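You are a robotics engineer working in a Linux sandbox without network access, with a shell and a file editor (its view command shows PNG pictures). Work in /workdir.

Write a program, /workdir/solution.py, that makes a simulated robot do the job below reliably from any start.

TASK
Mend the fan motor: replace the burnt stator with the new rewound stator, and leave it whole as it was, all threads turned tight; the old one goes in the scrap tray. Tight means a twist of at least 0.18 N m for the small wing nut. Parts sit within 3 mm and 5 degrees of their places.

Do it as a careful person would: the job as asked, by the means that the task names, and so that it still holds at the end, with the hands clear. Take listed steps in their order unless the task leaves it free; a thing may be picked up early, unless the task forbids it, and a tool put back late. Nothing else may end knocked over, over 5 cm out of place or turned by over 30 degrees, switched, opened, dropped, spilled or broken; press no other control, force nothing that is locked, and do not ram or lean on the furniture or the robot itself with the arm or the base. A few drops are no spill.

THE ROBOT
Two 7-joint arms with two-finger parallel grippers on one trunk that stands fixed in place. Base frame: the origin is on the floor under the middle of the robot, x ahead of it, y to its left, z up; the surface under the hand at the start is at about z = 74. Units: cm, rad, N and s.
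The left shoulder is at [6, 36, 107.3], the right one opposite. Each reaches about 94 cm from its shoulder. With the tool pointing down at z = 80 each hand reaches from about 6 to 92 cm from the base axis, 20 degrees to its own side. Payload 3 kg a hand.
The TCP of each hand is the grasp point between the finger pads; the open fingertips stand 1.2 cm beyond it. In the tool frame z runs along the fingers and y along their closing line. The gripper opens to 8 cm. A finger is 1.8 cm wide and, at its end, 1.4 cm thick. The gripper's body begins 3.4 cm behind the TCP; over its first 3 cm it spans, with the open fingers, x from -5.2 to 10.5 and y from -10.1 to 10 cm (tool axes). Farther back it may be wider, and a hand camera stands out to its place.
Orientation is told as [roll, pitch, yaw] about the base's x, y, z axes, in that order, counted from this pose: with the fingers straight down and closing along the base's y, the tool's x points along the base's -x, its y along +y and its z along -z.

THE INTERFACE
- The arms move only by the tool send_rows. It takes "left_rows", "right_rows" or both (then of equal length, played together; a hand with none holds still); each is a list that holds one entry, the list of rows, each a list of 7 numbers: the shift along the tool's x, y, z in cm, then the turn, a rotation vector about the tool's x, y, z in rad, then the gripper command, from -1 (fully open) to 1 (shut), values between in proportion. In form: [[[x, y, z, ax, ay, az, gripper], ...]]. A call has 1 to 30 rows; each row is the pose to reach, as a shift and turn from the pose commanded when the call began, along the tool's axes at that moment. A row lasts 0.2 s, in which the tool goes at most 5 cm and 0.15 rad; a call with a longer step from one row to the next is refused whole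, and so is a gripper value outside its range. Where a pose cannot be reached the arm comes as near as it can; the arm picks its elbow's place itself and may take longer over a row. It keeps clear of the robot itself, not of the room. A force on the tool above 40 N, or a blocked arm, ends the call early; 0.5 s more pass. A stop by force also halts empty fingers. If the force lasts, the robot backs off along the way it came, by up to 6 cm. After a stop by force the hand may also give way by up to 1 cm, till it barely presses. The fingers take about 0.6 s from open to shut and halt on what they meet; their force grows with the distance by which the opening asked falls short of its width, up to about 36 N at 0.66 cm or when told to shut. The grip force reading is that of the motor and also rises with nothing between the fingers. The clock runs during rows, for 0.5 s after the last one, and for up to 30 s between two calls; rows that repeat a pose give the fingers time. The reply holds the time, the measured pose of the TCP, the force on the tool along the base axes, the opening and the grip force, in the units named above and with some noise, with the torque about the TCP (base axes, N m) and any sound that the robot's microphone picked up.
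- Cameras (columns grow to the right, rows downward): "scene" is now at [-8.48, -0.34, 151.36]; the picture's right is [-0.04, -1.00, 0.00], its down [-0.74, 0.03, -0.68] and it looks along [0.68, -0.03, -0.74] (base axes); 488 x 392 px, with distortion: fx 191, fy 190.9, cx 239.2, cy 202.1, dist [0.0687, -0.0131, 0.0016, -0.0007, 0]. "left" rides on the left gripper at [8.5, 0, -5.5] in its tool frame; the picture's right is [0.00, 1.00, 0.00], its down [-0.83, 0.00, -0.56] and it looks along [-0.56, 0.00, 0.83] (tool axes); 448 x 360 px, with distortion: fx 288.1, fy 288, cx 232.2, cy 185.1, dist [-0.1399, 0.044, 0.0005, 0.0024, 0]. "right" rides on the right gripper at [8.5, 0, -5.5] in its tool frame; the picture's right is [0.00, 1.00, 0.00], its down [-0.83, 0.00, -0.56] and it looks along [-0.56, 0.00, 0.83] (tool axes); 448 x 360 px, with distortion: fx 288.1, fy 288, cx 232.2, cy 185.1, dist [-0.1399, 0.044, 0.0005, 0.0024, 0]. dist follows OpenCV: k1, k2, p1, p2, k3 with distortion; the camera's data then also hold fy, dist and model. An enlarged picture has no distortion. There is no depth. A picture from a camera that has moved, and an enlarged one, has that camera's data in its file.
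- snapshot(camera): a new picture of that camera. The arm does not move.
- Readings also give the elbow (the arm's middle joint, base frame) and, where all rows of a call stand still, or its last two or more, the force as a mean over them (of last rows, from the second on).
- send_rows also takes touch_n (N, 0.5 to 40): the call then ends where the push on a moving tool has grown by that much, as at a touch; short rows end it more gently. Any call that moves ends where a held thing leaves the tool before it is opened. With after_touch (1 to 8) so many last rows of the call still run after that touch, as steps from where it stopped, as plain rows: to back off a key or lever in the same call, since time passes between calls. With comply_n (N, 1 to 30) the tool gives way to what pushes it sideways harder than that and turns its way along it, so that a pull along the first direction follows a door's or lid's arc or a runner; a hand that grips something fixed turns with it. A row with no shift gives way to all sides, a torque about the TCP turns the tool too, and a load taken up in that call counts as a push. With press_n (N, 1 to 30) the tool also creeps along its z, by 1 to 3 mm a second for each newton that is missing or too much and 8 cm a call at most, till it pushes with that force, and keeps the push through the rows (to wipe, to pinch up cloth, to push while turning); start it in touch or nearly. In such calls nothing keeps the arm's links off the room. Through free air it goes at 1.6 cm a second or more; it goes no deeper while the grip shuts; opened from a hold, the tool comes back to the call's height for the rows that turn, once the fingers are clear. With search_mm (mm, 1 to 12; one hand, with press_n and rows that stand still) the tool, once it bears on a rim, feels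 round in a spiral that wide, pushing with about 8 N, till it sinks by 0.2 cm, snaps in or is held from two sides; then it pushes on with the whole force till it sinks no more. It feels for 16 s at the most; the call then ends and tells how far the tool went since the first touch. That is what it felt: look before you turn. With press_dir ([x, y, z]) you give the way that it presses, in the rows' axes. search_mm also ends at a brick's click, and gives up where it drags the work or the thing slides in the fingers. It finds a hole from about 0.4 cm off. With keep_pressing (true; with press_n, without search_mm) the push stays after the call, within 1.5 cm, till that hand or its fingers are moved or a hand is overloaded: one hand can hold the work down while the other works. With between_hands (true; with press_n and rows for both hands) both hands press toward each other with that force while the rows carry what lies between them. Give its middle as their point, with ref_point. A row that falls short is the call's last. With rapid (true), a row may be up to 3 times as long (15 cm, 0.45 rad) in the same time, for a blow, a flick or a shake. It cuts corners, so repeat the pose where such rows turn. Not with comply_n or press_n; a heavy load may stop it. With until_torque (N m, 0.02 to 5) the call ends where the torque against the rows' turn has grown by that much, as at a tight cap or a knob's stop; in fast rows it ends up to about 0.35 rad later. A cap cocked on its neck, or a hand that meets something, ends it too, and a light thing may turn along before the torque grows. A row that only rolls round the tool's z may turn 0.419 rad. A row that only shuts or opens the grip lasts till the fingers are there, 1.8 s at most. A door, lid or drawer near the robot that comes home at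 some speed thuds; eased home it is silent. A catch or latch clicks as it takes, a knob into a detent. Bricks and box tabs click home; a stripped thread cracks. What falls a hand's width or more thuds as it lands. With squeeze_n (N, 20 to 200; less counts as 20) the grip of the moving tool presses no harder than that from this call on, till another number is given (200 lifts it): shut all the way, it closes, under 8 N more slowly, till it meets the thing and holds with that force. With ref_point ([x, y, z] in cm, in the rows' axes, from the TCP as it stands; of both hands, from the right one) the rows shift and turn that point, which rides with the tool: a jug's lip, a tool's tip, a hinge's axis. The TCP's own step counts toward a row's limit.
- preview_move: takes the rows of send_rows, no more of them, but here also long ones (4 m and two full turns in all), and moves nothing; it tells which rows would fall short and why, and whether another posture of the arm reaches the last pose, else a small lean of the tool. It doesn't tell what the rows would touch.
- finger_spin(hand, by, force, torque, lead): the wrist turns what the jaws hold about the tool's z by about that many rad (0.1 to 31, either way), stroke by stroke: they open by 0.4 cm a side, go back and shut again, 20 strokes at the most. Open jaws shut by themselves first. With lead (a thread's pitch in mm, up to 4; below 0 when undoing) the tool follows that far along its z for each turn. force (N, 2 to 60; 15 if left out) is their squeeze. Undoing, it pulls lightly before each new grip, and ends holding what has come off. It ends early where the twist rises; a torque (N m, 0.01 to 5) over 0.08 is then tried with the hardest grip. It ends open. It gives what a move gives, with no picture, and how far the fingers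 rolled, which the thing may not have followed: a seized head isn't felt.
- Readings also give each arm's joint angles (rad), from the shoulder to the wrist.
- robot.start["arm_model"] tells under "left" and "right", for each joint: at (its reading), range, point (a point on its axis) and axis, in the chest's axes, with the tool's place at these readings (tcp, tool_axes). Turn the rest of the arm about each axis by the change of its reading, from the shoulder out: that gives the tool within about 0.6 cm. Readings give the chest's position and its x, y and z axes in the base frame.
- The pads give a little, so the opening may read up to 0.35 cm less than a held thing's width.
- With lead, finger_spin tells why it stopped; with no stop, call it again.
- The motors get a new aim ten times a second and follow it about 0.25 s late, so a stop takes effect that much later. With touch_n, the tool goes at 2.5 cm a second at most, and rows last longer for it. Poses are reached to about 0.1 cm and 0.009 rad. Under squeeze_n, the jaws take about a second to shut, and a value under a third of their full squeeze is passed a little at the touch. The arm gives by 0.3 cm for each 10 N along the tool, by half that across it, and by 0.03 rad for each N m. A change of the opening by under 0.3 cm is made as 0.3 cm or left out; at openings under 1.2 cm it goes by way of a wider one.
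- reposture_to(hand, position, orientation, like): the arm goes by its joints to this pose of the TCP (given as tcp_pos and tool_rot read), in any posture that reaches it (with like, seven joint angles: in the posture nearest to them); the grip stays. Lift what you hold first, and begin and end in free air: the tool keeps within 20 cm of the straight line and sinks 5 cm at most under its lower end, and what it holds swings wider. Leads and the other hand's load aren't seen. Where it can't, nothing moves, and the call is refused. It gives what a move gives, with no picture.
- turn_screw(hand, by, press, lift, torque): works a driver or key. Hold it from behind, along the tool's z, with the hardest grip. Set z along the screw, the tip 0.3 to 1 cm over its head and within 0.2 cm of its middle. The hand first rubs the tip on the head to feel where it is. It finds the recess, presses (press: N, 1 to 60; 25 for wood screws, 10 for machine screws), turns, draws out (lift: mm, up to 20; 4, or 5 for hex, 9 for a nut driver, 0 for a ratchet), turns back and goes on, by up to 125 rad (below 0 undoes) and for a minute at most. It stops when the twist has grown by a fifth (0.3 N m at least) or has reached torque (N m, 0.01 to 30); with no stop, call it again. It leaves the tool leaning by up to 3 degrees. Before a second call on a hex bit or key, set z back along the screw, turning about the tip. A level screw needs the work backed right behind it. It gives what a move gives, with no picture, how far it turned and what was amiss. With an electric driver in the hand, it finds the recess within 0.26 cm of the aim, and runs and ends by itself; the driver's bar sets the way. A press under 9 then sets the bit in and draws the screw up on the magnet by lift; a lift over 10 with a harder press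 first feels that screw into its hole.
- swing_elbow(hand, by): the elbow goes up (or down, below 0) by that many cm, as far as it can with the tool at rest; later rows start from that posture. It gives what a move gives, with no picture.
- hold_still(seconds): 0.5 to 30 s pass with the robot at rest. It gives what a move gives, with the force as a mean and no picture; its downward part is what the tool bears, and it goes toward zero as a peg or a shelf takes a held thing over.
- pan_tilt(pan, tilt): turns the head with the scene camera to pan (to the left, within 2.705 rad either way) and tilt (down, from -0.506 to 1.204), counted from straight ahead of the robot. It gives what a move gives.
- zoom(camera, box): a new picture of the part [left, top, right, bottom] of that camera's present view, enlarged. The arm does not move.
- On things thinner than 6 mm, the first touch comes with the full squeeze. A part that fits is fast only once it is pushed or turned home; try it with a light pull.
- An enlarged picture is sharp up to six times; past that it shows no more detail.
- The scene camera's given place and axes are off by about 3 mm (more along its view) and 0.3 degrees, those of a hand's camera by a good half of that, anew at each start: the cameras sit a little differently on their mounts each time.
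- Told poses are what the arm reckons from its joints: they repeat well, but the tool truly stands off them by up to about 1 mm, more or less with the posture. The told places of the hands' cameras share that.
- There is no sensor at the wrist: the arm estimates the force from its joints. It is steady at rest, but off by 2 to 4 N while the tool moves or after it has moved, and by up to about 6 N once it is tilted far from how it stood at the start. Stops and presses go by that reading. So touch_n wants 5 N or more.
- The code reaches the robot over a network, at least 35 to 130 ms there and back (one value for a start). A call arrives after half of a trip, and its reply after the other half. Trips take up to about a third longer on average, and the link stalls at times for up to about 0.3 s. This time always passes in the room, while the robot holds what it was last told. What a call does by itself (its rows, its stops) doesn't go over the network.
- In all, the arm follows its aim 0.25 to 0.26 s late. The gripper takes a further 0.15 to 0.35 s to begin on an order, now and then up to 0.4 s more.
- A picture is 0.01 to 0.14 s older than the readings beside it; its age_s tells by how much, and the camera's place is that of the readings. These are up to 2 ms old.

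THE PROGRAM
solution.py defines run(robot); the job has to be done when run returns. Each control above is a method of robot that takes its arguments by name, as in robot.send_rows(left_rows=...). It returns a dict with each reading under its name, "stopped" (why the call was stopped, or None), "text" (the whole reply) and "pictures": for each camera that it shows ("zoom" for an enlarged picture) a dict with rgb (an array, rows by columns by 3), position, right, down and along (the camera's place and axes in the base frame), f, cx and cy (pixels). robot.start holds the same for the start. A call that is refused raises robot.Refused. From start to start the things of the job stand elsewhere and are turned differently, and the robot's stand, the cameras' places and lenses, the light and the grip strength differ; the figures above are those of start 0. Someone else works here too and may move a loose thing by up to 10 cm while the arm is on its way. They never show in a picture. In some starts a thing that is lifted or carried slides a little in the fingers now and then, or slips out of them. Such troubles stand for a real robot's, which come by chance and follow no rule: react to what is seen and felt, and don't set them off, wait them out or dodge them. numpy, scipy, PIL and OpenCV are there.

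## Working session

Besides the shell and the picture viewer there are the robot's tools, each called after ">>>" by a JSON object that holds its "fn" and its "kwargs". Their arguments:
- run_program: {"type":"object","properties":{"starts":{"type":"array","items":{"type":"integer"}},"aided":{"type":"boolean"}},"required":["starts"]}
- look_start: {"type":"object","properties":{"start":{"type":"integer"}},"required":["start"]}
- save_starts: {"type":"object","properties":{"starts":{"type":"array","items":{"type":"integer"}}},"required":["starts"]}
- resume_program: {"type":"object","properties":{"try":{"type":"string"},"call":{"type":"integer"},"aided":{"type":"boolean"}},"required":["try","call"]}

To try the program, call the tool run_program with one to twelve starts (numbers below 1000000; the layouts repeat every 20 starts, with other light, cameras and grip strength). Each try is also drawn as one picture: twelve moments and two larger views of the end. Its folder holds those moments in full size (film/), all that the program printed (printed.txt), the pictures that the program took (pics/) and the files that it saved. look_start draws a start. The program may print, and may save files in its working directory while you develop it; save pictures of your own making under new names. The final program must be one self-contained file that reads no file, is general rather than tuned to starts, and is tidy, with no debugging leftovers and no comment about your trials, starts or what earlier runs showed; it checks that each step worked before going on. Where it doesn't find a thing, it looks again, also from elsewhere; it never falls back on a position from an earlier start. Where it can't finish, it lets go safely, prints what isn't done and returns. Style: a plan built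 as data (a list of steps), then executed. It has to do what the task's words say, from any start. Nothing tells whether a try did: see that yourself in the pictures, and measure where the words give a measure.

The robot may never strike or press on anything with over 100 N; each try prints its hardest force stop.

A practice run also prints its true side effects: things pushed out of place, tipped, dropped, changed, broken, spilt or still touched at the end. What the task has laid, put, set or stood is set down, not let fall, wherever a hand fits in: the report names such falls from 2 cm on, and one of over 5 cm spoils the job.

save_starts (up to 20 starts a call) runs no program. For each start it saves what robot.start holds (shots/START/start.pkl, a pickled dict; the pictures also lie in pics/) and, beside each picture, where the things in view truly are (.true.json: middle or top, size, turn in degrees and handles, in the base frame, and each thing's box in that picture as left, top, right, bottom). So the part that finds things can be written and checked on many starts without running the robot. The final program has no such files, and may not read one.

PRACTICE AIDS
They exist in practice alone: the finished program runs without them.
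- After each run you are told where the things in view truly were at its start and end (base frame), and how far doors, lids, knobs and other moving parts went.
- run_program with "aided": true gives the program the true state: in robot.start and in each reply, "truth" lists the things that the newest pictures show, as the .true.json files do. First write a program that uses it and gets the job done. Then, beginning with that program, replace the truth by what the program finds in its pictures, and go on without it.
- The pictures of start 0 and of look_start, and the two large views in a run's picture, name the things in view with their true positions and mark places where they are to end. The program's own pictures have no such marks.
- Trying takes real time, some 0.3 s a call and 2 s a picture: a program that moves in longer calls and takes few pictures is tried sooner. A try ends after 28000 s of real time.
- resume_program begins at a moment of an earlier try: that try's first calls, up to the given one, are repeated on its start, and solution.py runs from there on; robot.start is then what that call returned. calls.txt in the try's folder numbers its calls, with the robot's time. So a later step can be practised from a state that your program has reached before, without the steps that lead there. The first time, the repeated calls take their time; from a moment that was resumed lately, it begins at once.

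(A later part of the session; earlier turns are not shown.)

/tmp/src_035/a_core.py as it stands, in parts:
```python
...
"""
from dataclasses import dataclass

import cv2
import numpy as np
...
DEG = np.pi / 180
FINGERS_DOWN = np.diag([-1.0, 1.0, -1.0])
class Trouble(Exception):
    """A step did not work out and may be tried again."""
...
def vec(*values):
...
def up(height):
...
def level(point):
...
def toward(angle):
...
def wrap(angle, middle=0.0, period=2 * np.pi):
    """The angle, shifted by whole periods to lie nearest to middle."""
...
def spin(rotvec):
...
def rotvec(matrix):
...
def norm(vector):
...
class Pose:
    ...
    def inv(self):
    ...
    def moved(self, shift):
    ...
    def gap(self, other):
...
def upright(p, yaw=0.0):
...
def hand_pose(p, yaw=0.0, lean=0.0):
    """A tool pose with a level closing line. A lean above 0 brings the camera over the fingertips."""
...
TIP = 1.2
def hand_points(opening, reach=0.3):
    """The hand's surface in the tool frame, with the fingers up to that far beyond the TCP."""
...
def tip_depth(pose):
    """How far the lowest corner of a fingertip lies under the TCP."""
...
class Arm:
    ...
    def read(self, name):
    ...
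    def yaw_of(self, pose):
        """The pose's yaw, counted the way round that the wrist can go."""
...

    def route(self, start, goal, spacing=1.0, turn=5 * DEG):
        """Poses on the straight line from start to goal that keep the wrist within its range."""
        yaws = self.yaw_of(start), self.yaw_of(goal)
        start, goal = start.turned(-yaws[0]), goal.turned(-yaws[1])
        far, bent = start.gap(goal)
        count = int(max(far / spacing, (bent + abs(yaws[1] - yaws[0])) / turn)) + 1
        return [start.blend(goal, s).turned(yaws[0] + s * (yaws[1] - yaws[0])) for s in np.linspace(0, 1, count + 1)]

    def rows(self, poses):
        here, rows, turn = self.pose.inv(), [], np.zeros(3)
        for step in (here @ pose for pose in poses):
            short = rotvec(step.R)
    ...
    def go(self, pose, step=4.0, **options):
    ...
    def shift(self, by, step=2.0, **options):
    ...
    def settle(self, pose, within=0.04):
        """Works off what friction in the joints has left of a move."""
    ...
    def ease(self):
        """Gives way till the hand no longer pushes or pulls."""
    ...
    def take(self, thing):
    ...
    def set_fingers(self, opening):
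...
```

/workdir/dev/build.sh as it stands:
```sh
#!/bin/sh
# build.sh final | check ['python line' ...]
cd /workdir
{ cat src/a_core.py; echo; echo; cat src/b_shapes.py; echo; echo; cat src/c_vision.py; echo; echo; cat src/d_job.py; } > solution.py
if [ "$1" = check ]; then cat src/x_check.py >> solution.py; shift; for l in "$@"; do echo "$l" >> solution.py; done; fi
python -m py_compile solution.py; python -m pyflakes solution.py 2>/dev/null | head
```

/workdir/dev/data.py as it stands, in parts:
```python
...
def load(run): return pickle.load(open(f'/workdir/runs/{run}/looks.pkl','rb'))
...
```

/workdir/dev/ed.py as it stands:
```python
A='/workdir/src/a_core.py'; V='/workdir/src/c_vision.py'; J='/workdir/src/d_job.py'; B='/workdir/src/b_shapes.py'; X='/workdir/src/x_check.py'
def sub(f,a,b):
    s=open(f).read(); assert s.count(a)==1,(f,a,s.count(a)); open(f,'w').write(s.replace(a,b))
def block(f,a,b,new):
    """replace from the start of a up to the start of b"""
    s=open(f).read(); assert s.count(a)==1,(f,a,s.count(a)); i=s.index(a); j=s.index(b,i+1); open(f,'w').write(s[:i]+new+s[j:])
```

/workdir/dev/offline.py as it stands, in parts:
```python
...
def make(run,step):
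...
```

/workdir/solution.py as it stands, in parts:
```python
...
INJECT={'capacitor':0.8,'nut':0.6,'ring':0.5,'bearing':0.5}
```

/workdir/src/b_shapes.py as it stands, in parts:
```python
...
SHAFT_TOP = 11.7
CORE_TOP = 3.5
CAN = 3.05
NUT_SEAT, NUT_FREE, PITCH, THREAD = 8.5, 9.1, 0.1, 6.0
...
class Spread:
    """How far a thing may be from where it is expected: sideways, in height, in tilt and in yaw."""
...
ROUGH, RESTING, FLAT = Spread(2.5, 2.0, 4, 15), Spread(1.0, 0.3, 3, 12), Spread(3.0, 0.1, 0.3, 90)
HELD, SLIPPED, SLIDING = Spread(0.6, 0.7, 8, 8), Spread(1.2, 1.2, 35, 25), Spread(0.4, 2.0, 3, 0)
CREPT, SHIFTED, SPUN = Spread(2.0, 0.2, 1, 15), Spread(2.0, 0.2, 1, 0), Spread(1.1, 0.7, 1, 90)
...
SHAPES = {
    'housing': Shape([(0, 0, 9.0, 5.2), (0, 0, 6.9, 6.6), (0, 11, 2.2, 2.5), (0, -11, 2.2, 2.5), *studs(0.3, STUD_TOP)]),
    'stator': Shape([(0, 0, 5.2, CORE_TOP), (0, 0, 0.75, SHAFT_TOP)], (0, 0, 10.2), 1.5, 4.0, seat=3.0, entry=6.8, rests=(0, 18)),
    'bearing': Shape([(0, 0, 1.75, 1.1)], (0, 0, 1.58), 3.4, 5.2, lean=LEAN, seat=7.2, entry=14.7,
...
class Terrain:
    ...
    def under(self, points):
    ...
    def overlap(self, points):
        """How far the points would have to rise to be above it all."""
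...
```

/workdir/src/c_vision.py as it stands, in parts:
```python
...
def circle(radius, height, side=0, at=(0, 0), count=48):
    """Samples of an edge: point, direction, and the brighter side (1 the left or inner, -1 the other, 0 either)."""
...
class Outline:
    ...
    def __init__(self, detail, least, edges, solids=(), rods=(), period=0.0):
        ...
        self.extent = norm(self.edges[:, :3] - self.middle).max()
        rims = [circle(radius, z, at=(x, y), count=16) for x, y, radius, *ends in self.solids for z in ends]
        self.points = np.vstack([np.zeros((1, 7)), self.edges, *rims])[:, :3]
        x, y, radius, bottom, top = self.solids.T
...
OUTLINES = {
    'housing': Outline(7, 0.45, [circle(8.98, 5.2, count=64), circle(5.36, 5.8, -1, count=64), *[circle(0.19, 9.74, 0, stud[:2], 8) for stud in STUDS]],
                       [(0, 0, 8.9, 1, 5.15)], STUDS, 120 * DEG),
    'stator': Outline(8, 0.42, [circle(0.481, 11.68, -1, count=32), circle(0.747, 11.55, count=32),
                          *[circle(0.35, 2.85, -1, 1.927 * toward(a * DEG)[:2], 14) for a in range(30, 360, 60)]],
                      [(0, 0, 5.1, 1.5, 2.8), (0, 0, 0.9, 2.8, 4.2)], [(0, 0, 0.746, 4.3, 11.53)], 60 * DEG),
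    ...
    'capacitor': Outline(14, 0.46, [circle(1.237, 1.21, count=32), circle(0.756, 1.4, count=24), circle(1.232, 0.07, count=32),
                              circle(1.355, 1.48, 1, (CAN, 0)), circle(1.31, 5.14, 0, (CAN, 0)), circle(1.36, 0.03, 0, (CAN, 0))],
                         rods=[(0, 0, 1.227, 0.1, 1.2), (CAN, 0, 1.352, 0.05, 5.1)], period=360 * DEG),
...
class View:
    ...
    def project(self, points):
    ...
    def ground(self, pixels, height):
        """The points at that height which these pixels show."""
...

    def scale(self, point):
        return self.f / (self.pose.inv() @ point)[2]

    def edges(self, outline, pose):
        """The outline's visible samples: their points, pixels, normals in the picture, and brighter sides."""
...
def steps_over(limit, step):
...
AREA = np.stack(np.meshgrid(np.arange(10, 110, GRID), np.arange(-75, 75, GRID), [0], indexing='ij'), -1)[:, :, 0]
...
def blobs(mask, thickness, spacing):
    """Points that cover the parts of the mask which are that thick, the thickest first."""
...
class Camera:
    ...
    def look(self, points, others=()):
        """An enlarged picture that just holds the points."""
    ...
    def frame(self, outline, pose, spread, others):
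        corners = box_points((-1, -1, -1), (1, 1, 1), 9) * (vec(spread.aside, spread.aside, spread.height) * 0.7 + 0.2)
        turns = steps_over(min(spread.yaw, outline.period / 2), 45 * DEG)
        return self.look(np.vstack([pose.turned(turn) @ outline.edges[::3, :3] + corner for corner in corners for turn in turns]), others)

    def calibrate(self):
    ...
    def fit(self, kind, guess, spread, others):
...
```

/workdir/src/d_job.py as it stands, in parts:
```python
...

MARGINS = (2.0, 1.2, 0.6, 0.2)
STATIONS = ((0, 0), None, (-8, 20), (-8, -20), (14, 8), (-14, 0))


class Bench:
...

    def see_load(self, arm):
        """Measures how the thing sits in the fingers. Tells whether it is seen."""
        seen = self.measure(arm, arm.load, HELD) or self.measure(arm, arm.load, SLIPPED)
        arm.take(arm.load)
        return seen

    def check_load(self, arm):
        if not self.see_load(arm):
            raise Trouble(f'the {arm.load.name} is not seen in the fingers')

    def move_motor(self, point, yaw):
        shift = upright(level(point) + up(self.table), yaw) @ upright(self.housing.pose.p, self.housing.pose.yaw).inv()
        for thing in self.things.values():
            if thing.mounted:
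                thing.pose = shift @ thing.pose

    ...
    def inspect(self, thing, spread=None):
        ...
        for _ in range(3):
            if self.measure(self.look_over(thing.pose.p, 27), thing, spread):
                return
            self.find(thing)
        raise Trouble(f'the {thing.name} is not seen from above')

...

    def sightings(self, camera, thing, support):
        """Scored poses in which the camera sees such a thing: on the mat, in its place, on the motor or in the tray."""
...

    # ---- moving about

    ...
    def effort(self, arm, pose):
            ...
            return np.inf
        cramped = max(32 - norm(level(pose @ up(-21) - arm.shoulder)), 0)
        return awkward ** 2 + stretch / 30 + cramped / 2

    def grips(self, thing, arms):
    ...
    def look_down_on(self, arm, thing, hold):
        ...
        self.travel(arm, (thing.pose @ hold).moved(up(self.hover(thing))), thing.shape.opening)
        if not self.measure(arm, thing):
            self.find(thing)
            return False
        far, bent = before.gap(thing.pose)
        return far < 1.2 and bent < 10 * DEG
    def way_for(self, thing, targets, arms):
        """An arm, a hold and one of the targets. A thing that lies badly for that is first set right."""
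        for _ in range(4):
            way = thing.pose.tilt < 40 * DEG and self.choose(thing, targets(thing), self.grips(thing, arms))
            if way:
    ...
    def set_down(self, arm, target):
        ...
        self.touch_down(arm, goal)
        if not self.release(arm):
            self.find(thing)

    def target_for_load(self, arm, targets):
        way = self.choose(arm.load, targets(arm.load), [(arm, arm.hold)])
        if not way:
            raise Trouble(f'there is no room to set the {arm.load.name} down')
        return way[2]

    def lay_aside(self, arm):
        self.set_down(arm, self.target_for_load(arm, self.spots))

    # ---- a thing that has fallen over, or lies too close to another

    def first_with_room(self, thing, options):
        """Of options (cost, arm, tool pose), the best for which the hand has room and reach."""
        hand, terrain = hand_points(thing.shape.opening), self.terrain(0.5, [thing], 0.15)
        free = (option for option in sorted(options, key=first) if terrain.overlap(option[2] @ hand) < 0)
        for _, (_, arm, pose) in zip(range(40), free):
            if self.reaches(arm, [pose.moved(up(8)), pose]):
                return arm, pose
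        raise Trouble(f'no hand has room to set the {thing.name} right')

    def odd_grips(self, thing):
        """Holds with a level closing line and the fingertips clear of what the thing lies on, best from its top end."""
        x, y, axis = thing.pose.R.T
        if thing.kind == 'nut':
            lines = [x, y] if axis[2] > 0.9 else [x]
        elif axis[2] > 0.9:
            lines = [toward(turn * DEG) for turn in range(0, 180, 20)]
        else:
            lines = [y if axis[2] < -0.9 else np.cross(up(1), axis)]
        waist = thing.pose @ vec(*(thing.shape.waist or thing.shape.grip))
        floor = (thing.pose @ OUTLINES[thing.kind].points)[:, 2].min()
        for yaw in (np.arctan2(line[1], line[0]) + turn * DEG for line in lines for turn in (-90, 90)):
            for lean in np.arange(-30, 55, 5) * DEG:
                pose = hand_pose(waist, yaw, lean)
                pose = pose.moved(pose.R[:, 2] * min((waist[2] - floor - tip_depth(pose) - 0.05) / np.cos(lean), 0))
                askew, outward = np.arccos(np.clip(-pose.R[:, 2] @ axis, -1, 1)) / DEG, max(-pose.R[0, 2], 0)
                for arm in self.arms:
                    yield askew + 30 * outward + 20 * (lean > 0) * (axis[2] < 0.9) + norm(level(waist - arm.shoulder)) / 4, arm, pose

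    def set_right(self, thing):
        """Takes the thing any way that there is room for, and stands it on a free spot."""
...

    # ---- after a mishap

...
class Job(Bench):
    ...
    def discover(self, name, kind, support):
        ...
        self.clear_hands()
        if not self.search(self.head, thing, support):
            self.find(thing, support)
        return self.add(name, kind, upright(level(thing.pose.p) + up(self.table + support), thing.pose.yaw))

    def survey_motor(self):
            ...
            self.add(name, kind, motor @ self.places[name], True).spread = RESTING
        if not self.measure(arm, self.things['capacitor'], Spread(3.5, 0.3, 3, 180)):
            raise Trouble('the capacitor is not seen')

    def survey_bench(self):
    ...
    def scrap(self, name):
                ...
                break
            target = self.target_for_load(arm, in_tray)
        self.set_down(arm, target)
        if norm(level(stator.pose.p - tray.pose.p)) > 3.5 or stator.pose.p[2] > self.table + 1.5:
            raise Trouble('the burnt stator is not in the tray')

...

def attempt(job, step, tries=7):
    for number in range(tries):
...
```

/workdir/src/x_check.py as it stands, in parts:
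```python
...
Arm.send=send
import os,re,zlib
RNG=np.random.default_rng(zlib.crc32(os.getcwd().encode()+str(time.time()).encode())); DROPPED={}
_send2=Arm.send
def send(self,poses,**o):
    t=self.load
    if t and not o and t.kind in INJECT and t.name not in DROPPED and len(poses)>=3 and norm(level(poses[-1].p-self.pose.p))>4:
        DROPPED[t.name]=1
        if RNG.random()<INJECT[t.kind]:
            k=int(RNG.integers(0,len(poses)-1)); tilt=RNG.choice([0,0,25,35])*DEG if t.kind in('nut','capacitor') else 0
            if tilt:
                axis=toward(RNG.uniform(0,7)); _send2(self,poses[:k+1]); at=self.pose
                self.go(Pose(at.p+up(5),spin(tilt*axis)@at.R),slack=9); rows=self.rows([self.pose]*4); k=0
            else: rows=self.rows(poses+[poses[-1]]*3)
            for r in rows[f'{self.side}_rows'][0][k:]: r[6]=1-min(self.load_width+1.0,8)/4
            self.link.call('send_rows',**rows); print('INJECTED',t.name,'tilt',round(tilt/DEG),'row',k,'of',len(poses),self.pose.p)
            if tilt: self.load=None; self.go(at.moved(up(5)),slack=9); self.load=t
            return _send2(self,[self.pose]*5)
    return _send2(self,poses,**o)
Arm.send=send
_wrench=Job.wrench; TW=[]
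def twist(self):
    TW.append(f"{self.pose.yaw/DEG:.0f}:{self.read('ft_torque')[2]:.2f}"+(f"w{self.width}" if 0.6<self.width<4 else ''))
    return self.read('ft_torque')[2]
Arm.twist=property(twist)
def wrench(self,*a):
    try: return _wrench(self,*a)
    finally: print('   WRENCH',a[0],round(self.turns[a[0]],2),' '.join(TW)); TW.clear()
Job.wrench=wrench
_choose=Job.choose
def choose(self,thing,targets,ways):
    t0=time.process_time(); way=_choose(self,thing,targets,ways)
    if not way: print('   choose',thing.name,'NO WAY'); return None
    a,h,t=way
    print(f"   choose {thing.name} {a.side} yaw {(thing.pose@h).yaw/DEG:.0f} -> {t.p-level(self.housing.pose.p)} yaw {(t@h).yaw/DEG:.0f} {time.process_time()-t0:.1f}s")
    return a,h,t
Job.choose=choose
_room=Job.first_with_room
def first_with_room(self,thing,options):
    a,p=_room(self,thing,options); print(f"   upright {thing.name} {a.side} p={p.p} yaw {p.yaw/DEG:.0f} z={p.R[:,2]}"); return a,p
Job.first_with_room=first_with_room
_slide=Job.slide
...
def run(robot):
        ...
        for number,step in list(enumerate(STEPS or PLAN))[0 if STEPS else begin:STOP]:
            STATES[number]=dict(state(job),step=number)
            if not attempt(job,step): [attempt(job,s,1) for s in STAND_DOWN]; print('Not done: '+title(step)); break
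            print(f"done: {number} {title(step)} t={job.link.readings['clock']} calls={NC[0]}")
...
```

```bash
cd /workdir && rm -rf /tmp/src_036 && cp -r src /tmp/src_036 && cat > /tmp/e.py <<'E'
exec(open('/workdir/dev/ed.py').read())
# ---- core
block(A,"    def route(self, start, goal","    def rows(self, poses)",'''    def route(self, start, goal, spacing=1.0, turn=5 * DEG):
        """Poses on the straight line from start to goal. The wrist keeps to its range, and is upright amid a long turn."""
        yaw, swing = self.yaw_of(start), self.yaw_of(goal) - self.yaw_of(start)
        old, new = (rotvec(pose.turned(-pose.yaw).R @ FINGERS_DOWN) for pose in (start, goal))
        haste = max(abs(swing) / (120 * DEG), 1)
        bent = abs(swing) + norm(new - old) + (haste - 1) * (norm(old) + norm(new))
        shares = np.linspace(0, 1, int(max(norm(goal.p - start.p) / spacing, bent / turn)) + 2)
        leans = [spin(old * max(1 - haste * s, 0) + new * max(1 - haste * (1 - s), 0)) for s in shares]
        return [Pose(start.p + s * (goal.p - start.p), lean @ FINGERS_DOWN).turned(yaw + s * swing) for s, lean in zip(shares, leans)]

''')
# ---- shapes
sub(B,"(0, 11, 2.2, 2.5), (0, -11, 2.2, 2.5)","(0, 9.6, 1.6, 1.2), (0, -9.6, 1.6, 1.2)")
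sub(B,"HELD, SLIPPED, SLIDING = Spread(0.6, 0.7, 8, 8), Spread(1.2, 1.2, 35, 25), Spread(0.4, 2.0, 3, 0)",
      "HELD, SLID, SWUNG, SLIDING = Spread(0.6, 0.7, 8, 8), Spread(1.0, 2.4, 8, 8), Spread(1.2, 1.2, 35, 25), Spread(0.4, 2.0, 3, 0)")
sub(B,"CORE_TOP = 3.5\n",""); sub(B,"(0, 0, 5.2, CORE_TOP)","(0, 0, 5.2, 3.5)")
# ---- vision
sub(V,"""        turns = steps_over(min(spread.yaw, outline.period / 2), 45 * DEG)
        return self.look(np.vstack([pose.turned(turn) @ outline.edges[::3, :3] + corner for corner in corners for turn in turns]), others)
""","""        return self.look(np.vstack([pose @ outline.edges[::3, :3] + corner for corner in corners]), others)
""")
sub(V,"circle(1.36, 0.03, 0, (CAN, 0))]","circle(1.36, 0.03, 0, (CAN, 0), 32)]")
sub(V,"""        rims = [circle(radius, z, at=(x, y), count=16) for x, y, radius, *ends in self.solids for z in ends]
""","""        rims = [circle(radius, z, at=(x, y), count=16) for x, y, radius, low, high in self.solids for z in (*np.arange(low, high, 1.0), high)]
""")
sub(V,"""    def scale(self, point):
""","""    def shows(self, point):
        return (abs(self.project(point) - self.size / 2) < self.size / 2).all()

    def scale(self, point):
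""")
# ---- job
block(J,"    def see_load(self, arm):","    def check_load(",'''    def see_load(self, arm):
        """Measures how the thing sits in the fingers, farther afield while it does not fit well. Tells whether it is seen."""
        thing, others = arm.load, self.others(arm.load)
        least = OUTLINES[thing.kind].least
        best, guess = least, thing.pose
        for spread in (HELD, SLID, SWUNG):
            score, pose = self.eyes[arm].fit(thing.kind, guess, spread, others)
            if score > best:
                best, thing.pose = score + 0.03, pose
            if best > least + 0.12:
                break
        arm.take(thing)
        return best > least

''')
sub(J,"""            if self.measure(self.look_over(thing.pose.p, 27), thing, spread):
                return
            self.find(thing)
""","""            if self.measure(self.look_over(thing.pose.p, 27), thing, spread):
                return
            self.find(thing)
""")
block(J,"    def sightings(self, camera","    # ---- moving about",'''    def nooks(self, thing):
        """Points on and close round the things near this one's last place, each at the height of what is there."""
        floors = cv2.medianBlur(self.terrain(0, [thing], 0).under(AREA), 5)
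        near = (self.terrain(4.5, [thing], 0).under(AREA) > self.table + 0.1) & (norm(AREA - level(thing.pose.p)) < 17)
        return (AREA + floors[..., None] * up(1))[::12, ::12][near[::12, ::12]]

    def sightings(self, camera, thing, support):
        """Scored poses in which the camera sees such a thing: on the open mat, in its place, and on or by other things."""
        others, extent = self.others(thing), OUTLINES[thing.kind].extent
        reach = 0.6 * extent + 1.5
        view, odd = self.oddities(camera, [other for other in others if other.kind in OUTLINES])

        def spotted(points, count):
            points = sorted(filter(view.shows, points), key=lambda point: norm(level(point - thing.pose.p)))
            return (camera.spot(thing.kind, point, reach, thing.shape.rests, self.room, others) for point in points[:count])

        blots = blobs(odd, 0.45 * extent, reach)
        yield from spotted([view.ground(view.project(point + up(self.table)), self.table + support) for point in blots], 8)
        if thing.name in self.places:
            way, floor = (thing.shape.entry - thing.shape.seat) / 2, (thing.pose @ OUTLINES[thing.kind].points)[:, 2].min()
            yield camera.fit(thing.kind, self.place_of(thing).moved(up(way)), Spread(0.8, way + 0.5, 12, 180), others)
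            yield from spotted([level(thing.pose.p) + up(max(floor, self.table)), *self.nooks(thing)], 30)

    def lookouts(self, thing, camera):
        """That camera as it stands, then cameras over the thing's last place, in the head and round about."""
        if camera:
            yield camera
        for station in STATIONS:
            if station is None:
                self.clear_hands()
            yield self.eyes[self.look_over(thing.pose.p + (*station, 0), 30)] if station else self.head

    def find(self, thing, camera=None, support=0.0):
        """Looks for the thing. A faint likeness of a part counts only once other views have shown no better one."""
        outline, twins = OUTLINES[thing.kind], [other for other in self.others(thing) if other.kind == thing.kind]
        best, pose, doubt = outline.least, None, 0.1 * (thing.name in self.places)
        for camera in self.lookouts(thing, camera):
            for score, option in self.sightings(camera, thing, support):
                if score > best and all(norm(level(option.p - twin.pose.p)) > 1.5 for twin in twins):
                    best, pose = score, option
                if best > outline.least + 0.2 - doubt / 2:
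                    break
            if pose and best > outline.least + doubt:
                return self.note_find(thing, pose)
            doubt = max(doubt - 0.05, 0)
        raise Trouble(f'the {thing.name} is not to be seen')

    def note_find(self, thing, pose):
        period = OUTLINES[thing.kind].period
        if pose.tilt < 30 * DEG and period:
            pose = pose @ upright(up(0), wrap(pose.yaw, thing.pose.yaw, period) - pose.yaw)
        thing.pose, thing.spread = pose, ROUGH
        if thing.name in self.places:
            thing.mounted = norm(level(pose.p - self.place_of(thing).p)) < 0.6 and pose.tilt < 20 * DEG

''')
sub(J,"""        cramped = max(32 - norm(level(pose @ up(-21) - arm.shoulder)), 0)
        return awkward ** 2 + stretch / 30 + cramped / 2
""","""        wrist = pose @ up(-21)
        cramped, far_out = max(32 - norm(level(wrist - arm.shoulder)), 0), max(abs(wrist[1]) - 52, 0)
        return awkward ** 2 + stretch / 30 + cramped / 2 + far_out / 4
""")
sub(J,"""        if not self.measure(arm, thing):
            self.find(thing)
            return False
""","""        if not self.measure(arm, thing):
            self.find(thing, self.eyes[arm])
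            return False
""")
sub(J,"""        if not self.release(arm):
            self.find(thing)
""","""        if not self.release(arm):
            self.find(thing, self.eyes[arm])
""")
sub(J,"""        for _ in range(4):
            way = thing.pose.tilt""","""        for _ in range(6):
            way = thing.pose.tilt""")
block(J,"    def target_for_load(self","    # ---- after a mishap",'''    def target_for_load(self, arm, targets):
        way = self.choose(arm.load, targets(arm.load), [(arm, arm.hold)])
        return way and way[2]

    def lay_aside(self, arm):
        target = arm.load.pose.tilt < 20 * DEG and self.target_for_load(arm, self.spots)
        if not target:
            return self.tip_up(arm)
        self.set_down(arm, target)

    # ---- a thing that has fallen over, or lies too close to another

    def first_with_room(self, thing, options):
        """Of options (cost, arm, tool pose, opening), the best for which the hand has room and reach."""
        terrain, tried = self.terrain(0.3, [thing], 0.15), []
        for cost, arm, pose, opening in sorted(options, key=first):
            if cost == np.inf or len(tried) == 40:
                break
            if any(arm is other and far < 2 and bent < 17 * DEG for other, (far, bent) in ((a, pose.gap(p)) for a, p in tried)):
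                continue
            if terrain.overlap(pose @ hand_points(opening)) < 0:
                if self.reaches(arm, [pose.moved(up(8)), pose]):
                    return arm, pose, opening
                tried.append((arm, pose))
        raise Trouble(f'no hand has room to set the {thing.name} right')

    def odd_grips(self, thing):
        """Holds with a level closing line, down to what the thing lies on. Those square to it and from its top end cost least."""
        points, (wings, _, axis) = thing.pose @ OUTLINES[thing.kind].points, thing.pose.R.T
        waist, floor = thing.pose @ vec(*(thing.shape.waist or thing.shape.grip)), points[:, 2].min()
        across = np.cross(up(1), axis) if abs(axis[2]) < 0.9 else wings
        for turn, lean, aside in product(np.arange(0, 360, 15) * DEG, np.arange(-30, 50, 10) * DEG, (0, -0.6, 0.6)):
            yaw = np.arctan2(across[1], across[0]) + turn
            pose = hand_pose(waist + aside * toward(yaw), yaw, lean)
            pose = pose.moved(up(max(floor + tip_depth(pose) + 0.05 - waist[2], 0)))
            x, y, z = (pose.inv() @ points).T
            y = y[(abs(x) < 1.1) & (z < TIP)]
            if len(y) and np.ptp(y) < 6.8:
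                pose = pose.moved(pose.R[:, 1] * (y.min() + y.max()) / 2)
                askew = np.arccos(np.clip(-pose.R[:, 2] @ axis, -1, 1))
                cost = 3 * askew + 6 * abs(pose.R[:, 1] @ axis) + abs(np.sin(2 * turn)) + 2 * abs(aside) + LEANING * abs(lean)
                for arm in self.arms:
                    yield cost + self.effort(arm, pose), arm, pose, np.ptp(y) + 1.2

    def set_right(self, thing):
        """Takes the thing any way that there is room for, and stands it on a free spot."""
        arm, pose, _ = self.first_with_room(thing, self.odd_grips(thing))
        if not self.look_down_on(arm, thing, thing.pose.inv() @ pose):
            return
        arm, pose, opening = self.first_with_room(thing, self.odd_grips(thing))
        self.travel(arm, pose.moved(up(self.hover(thing))), opening)
        arm.go(pose.moved(up(2.2)), 0.5, touch_n=12)
        arm.settle(pose.moved(up(2.0)), 0.07)
        if pose.p[2] - tip_depth(pose) < self.table + 0.3:
            self.touch_down(arm, pose)
            arm.ease()
        else:
            arm.go(pose, 0.3, touch_n=8)
        self.shut_on(arm, thing, arm.pose, any_width=True)
        self.lift(arm)
        self.see_load(arm)
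        self.tip_up(arm)

    def tip_up(self, arm):
        """Sets the load down on a free spot, as nearly upright as the hand can lean."""
        thing, options = arm.load, []
        for (cost, point), yaw, lean in product(self.free_points(thing)[:30], (-90 * DEG, 0, 90 * DEG), np.arange(-40, 61, 5) * DEG):
            pose = hand_pose(point, yaw, lean)
            turned = pose @ arm.hold.inv()
            pose = pose.moved(up(max(point[2] - (turned @ OUTLINES[thing.kind].points)[:, 2].min(), tip_depth(pose))))
            options.append((12 * max(turned.tilt, 8 * DEG) + abs(lean) + cost + self.effort(arm, pose), arm, pose, arm.width + 1.5))
        _, goal, opening = self.first_with_room(thing, options)
        self.travel(arm, goal.moved(up(2)))
        self.touch_down(arm, goal)
        thing.pose, arm.load = arm.pose @ arm.hold.inv(), None
        arm.set_fingers(min(opening, 8))
        arm.shift(up(6))
        arm.set_fingers(8)
        self.find(thing, self.eyes[arm])

''')
sub(J,"MARGINS = (2.0, 1.2, 0.6, 0.2)\n","MARGINS = (2.0, 1.2, 0.6, 0.2)\nLEANING = 1.5\n")
sub(A,"from dataclasses import dataclass\n","from dataclasses import dataclass\nfrom itertools import product\n")
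sub(J,"""        if not self.search(self.head, thing, support):
            self.find(thing, support)
""","""        self.find(thing, self.head, support)
""")
sub(J,"""        if not self.measure(arm, self.things['capacitor'], Spread(3.5, 0.3, 3, 180)):
            raise Trouble('the capacitor is not seen')
""","""        capacitor = self.things['capacitor']
        guesses = [capacitor.pose.turned(turn * DEG) for turn in range(0, 360, 30)]
        score, capacitor.pose = max((self.eyes[arm].fit('capacitor', guess, RESTING, self.others(capacitor)) for guess in guesses), key=first)
        if score < OUTLINES['capacitor'].least:
            raise Trouble('the capacitor is not seen')
""")
sub(J,"""            target = self.target_for_load(arm, in_tray)
""","""            target = self.target_for_load(arm, in_tray)
            if not target:
                raise Trouble('the hand has no room over the tray')
""")
sub(J,"def attempt(job, step, tries=7):","def attempt(job, step, tries=9):")
# ---- dev
block(X,"import os,re,zlib","_wrench=Job.wrench",'''import os,re,zlib
RNG=np.random.default_rng(zlib.crc32(os.getcwd().encode()+str(time.time()).encode())); FUSE={}; TILT=0; SPAN=7.0
_take=Arm.take; _pick=Bench.pick_up
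def pick_up(self,arm,thing,hold):
    FUSE.clear()
    if RNG.random()<INJECT.get(thing.kind,0) and not LAST.get('dropped'): FUSE[thing.name]=RNG.uniform(0.6,SPAN)
    return _pick(self,arm,thing,hold)
Bench.pick_up=pick_up
def truth_near(job,t):
    r=job.link.call('zoom',camera='scene',box=[0,0,488,392]); T=[x for x in r.get('truth') or [] if x['name'] in NAMES[t.kind]]
    return [(np.round(vec(*x['centre'])-job.housing.pose.p,1).tolist(),x['tilt']) for x in T]
_send2=Arm.send
def send(self,poses,**o):
    t=self.load
    if t and t.name in FUSE and not o:
        k=int(FUSE[t.name]/0.2); FUSE[t.name]-=0.2*len(poses)
        if k<len(poses):
            FUSE.clear(); LAST['dropped']=True
            if TILT:
                axis=toward(RNG.uniform(0,7)); _send2(self,poses); at=self.pose
                self.go(Pose(at.p+up(4),spin(TILT*DEG*axis)@at.R),slack=9); rows=self.rows([self.pose]*4); k=0
            else: rows=self.rows(poses[:k+3]+[poses[:k+3][-1]]*3)
            for r in rows[f'{self.side}_rows'][0][k:]: r[6]=1-min(self.load_width+1.0,8)/4
            self.link.call('send_rows',**rows); print(' INJECTED',t.name,'row',k,'of',len(poses),self.pose.p-LAST['job'].housing.pose.p)
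            if TILT: self.load=None; self.go(at.moved(up(5)),slack=9); self.load=t
            return _send2(self,[self.pose]*5)
    return _send2(self,poses,**o)
Arm.send=send
_note=Bench.note_find
def note_find(self,thing,pose):
    _note(self,thing,pose)
    if thing.name in self.places: print(f"  FOUND {thing.name} rel={pose.p-self.housing.pose.p} r={norm(level(pose.p-self.housing.pose.p)):.1f} tilt {pose.tilt/DEG:.0f} mounted {thing.mounted}")
Bench.note_find=note_find
_shut=Bench.shut_on
def shut_on(self,arm,thing,pose,any_width=False):
    try: return _shut(self,arm,thing,pose,any_width)
    finally:
        if any_width: print(f"  ODD {thing.name} tilt {thing.pose.tilt/DEG:.0f} lean {np.arcsin(pose.R[2,0])/DEG:.0f} askew {np.arccos(-pose.R[:,2]@thing.pose.R[:,2])/DEG:.0f} line {abs(thing.pose.R.T@pose.R[:,1])} w={arm.width}")
Bench.shut_on=shut_on
_rest=Bench.rest
def rest(self,arm):
    p=arm.pose.p; _rest(self,arm)
    if norm(p-arm.pose.p)>1: print('      HOME',arm.side,vec(*arm.read('joint angles')))
Bench.rest=rest
''')
sub(X,"""    a,p=_room(self,thing,options); print(f"   upright {thing.name} {a.side} p={p.p} yaw {p.yaw/DEG:.0f} z={p.R[:,2]}"); return a,p""",
"""    t0=time.process_time(); a,p,o=_room(self,thing,options); print(f"   upright {thing.name} {a.side} p={p.p} yaw {p.yaw/DEG:.0f} lean {np.arcsin(p.R[2,0])/DEG:.0f} open {o:.1f} {time.process_time()-t0:.1f}s"); return a,p,o""")
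sub(X,"""            STATES[number]=dict(state(job),step=number)
""","""            STATES[number]=dict(state(job),step=number); LAST['dropped']=False
""")
E
python /tmp/e.py && sh dev/build.sh check && cat > /tmp/t1.py <<'E'
exec(open('/workdir/dev/offline.py').read())
import time
def show(job,th):
    t0=time.time()
    try:
        a,p,o=job.first_with_room(th,job.odd_grips(th)); print(th.name,a.side,p.p,'yaw',round(p.yaw/DEG),'lean',round(np.arcsin(p.R[2,0])/DEG),'open',round(o,1),'line',abs(th.pose.R.T@p.R[:,1]),round(time.time()-t0,1))
    except Trouble as e: print(e,round(time.time()-t0,1))
import cv2
for run,step,name,k in (('036_start69',5,'capacitor',31),('036_start68',5,'capacitor',28),('036_start70',11,'second nut',68),('036_start66',5,'capacitor',31),('036_start67',10,'first nut',110),('036_start67',10,'first nut',118)):
    job=make(run,step); l=pickle.load(open(f'/workdir/runs/{run}/looks.pkl','rb'))[k]; th=job.things[name]; th.pose=Pose(l['p'],l['R']); th.mounted=False
    show(job,th)
print(len(job.nooks(job.things['second nut'])))
print(job.nooks(job.things['second nut'])-job.housing.pose.p)
# random places round the motor
job=make('036_start70',11); th=job.things['second nut']; th.mounted=False; rng=np.random.default_rng(0)
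for i in range(14):
    tilt=rng.choice([0,92,118,180]); R=spin(up(rng.uniform(0,7)))@spin((tilt*DEG,0,0)); p=job.housing.pose.p+toward(rng.uniform(0,7))*rng.uniform(9.7,11)
    th.pose=Pose(p-up((OUTLINES['nut'].points@R[2]).min()),R); print(tilt,end=' '); show(job,th)
E
python /tmp/t1.py
```

```text
capacitor right [68.33 -4.23 75.34] yaw 1 lean 20 open 4.3 line [0.96 0.09 0.26] 0.1
capacitor left [30.4  32.05 78.16] yaw -42 lean 20 open 4.0 line [0.   1.   0.02] 0.0
second nut left [60.18 20.4  75.51] yaw 116 lean 30 open 4.2 line [0.87 0.5  0.01] 0.2
capacitor left [46.46 40.51 75.53] yaw -34 lean 20 open 3.9 line [1.   0.09 0.  ] 0.0
first nut left [62.85 44.17 75.47] yaw -112 lean -20 open 4.6 line [0.97 0.22 0.  ] 0.1
first nut left [70.56 44.69 75.54] yaw -42 lean -30 open 4.6 line [1.   0.02 0.  ] 0.0
33
[[-15.02  11.24   0.  ]
 [-15.02  16.04   0.  ]
 [-10.22  -7.96   0.  ]
 [-10.22  -3.16   0.  ]
 [-10.22   1.64   0.  ]
 [-10.22   6.44   0.  ]
 [-10.22  11.24   0.  ]
 [-10.22  16.04   2.6 ]
 [-10.22  20.84   5.4 ]
 [ -5.42  -7.96   0.  ]
 [ -5.42  -3.16   8.7 ]
 [ -5.42   1.64   8.7 ]
 [ -5.42   6.44   5.2 ]
 [ -5.42  11.24   0.  ]
 [ -5.42  16.04   5.4 ]
 [ -5.42  20.84   5.4 ]
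 [ -0.62  -7.96   5.2 ]
 [ -0.62  -3.16   8.7 ]
 [ -0.62   1.64  10.2 ]
 [ -0.62   6.44   8.7 ]
 [ -0.62  11.24   0.  ]
 [ -0.62  16.04   2.6 ]
 [ -0.62  20.84   2.6 ]
 [  4.18  -3.16   8.7 ]
 [  4.18   1.64   8.7 ]
 [  4.18   6.44   5.2 ]
 [  4.18  11.24   0.  ]
 [  4.18  16.04   0.  ]
 [  4.18  20.84   0.  ]
 [  8.98  -3.16   0.  ]
 [  8.98   1.64   0.  ]
 [  8.98   6.44   0.  ]
 [  8.98  16.04   0.  ]]
180 no hand has room to set the second nut right 0.2
118 no hand has room to set the second nut right 0.2
180 second nut left [74.41 13.18 75.51] yaw -142 lean -30 open 2.6 line [0. 1. 0.] 0.1
118 no hand has room to set the second nut right 0.3
180 no hand has room to set the second nut right 0.2
118 no hand has room to set the second nut right 0.3
0 second nut right [61.48 -0.89 75.51] yaw 74 lean -30 open 2.5 line [0.26 0.97 0.  ] 0.3
0 no hand has room to set the second nut right 0.2
92 second nut right [63.73 -0.52 75.51] yaw -84 lean 30 open 3.4 line [0.26 0.03 0.97] 0.3
118 second nut right [68.34 -0.75 75.51] yaw 144 lean -30 open 4.6 line [1. 0. 0.] 0.1
92 no hand has room to set the second nut right 0.2
92 no hand has room to set the second nut right 0.3
118 second nut left [53.78 14.48 75.51] yaw -44 lean -30 open 2.5 line [0.   0.47 0.88] 0.2
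118 no hand has room to set the second nut right 0.3
```

```bash
cd /workdir && ls && wc -l src/*.py && cat dev/build.sh
```

```text
__pycache__
dev
m.png
m2.png
pics
runs
shots
solution.py
src
start0
summ.py
   270 src/a_core.py
    93 src/b_shapes.py
   405 src/c_vision.py
   955 src/d_job.py
   160 src/x_check.py
   151 src/x_truth.py
  2034 total
#!/bin/sh
# build.sh final | check ['python line' ...]
cd /workdir
{ cat src/a_core.py; echo; echo; cat src/b_shapes.py; echo; echo; cat src/c_vision.py; echo; echo; cat src/d_job.py; } > solution.py
if [ "$1" = check ]; then cat src/x_check.py >> solution.py; shift; for l in "$@"; do echo "$l" >> solution.py; done; fi
python -m py_compile solution.py; python -m pyflakes solution.py 2>/dev/null | head
```

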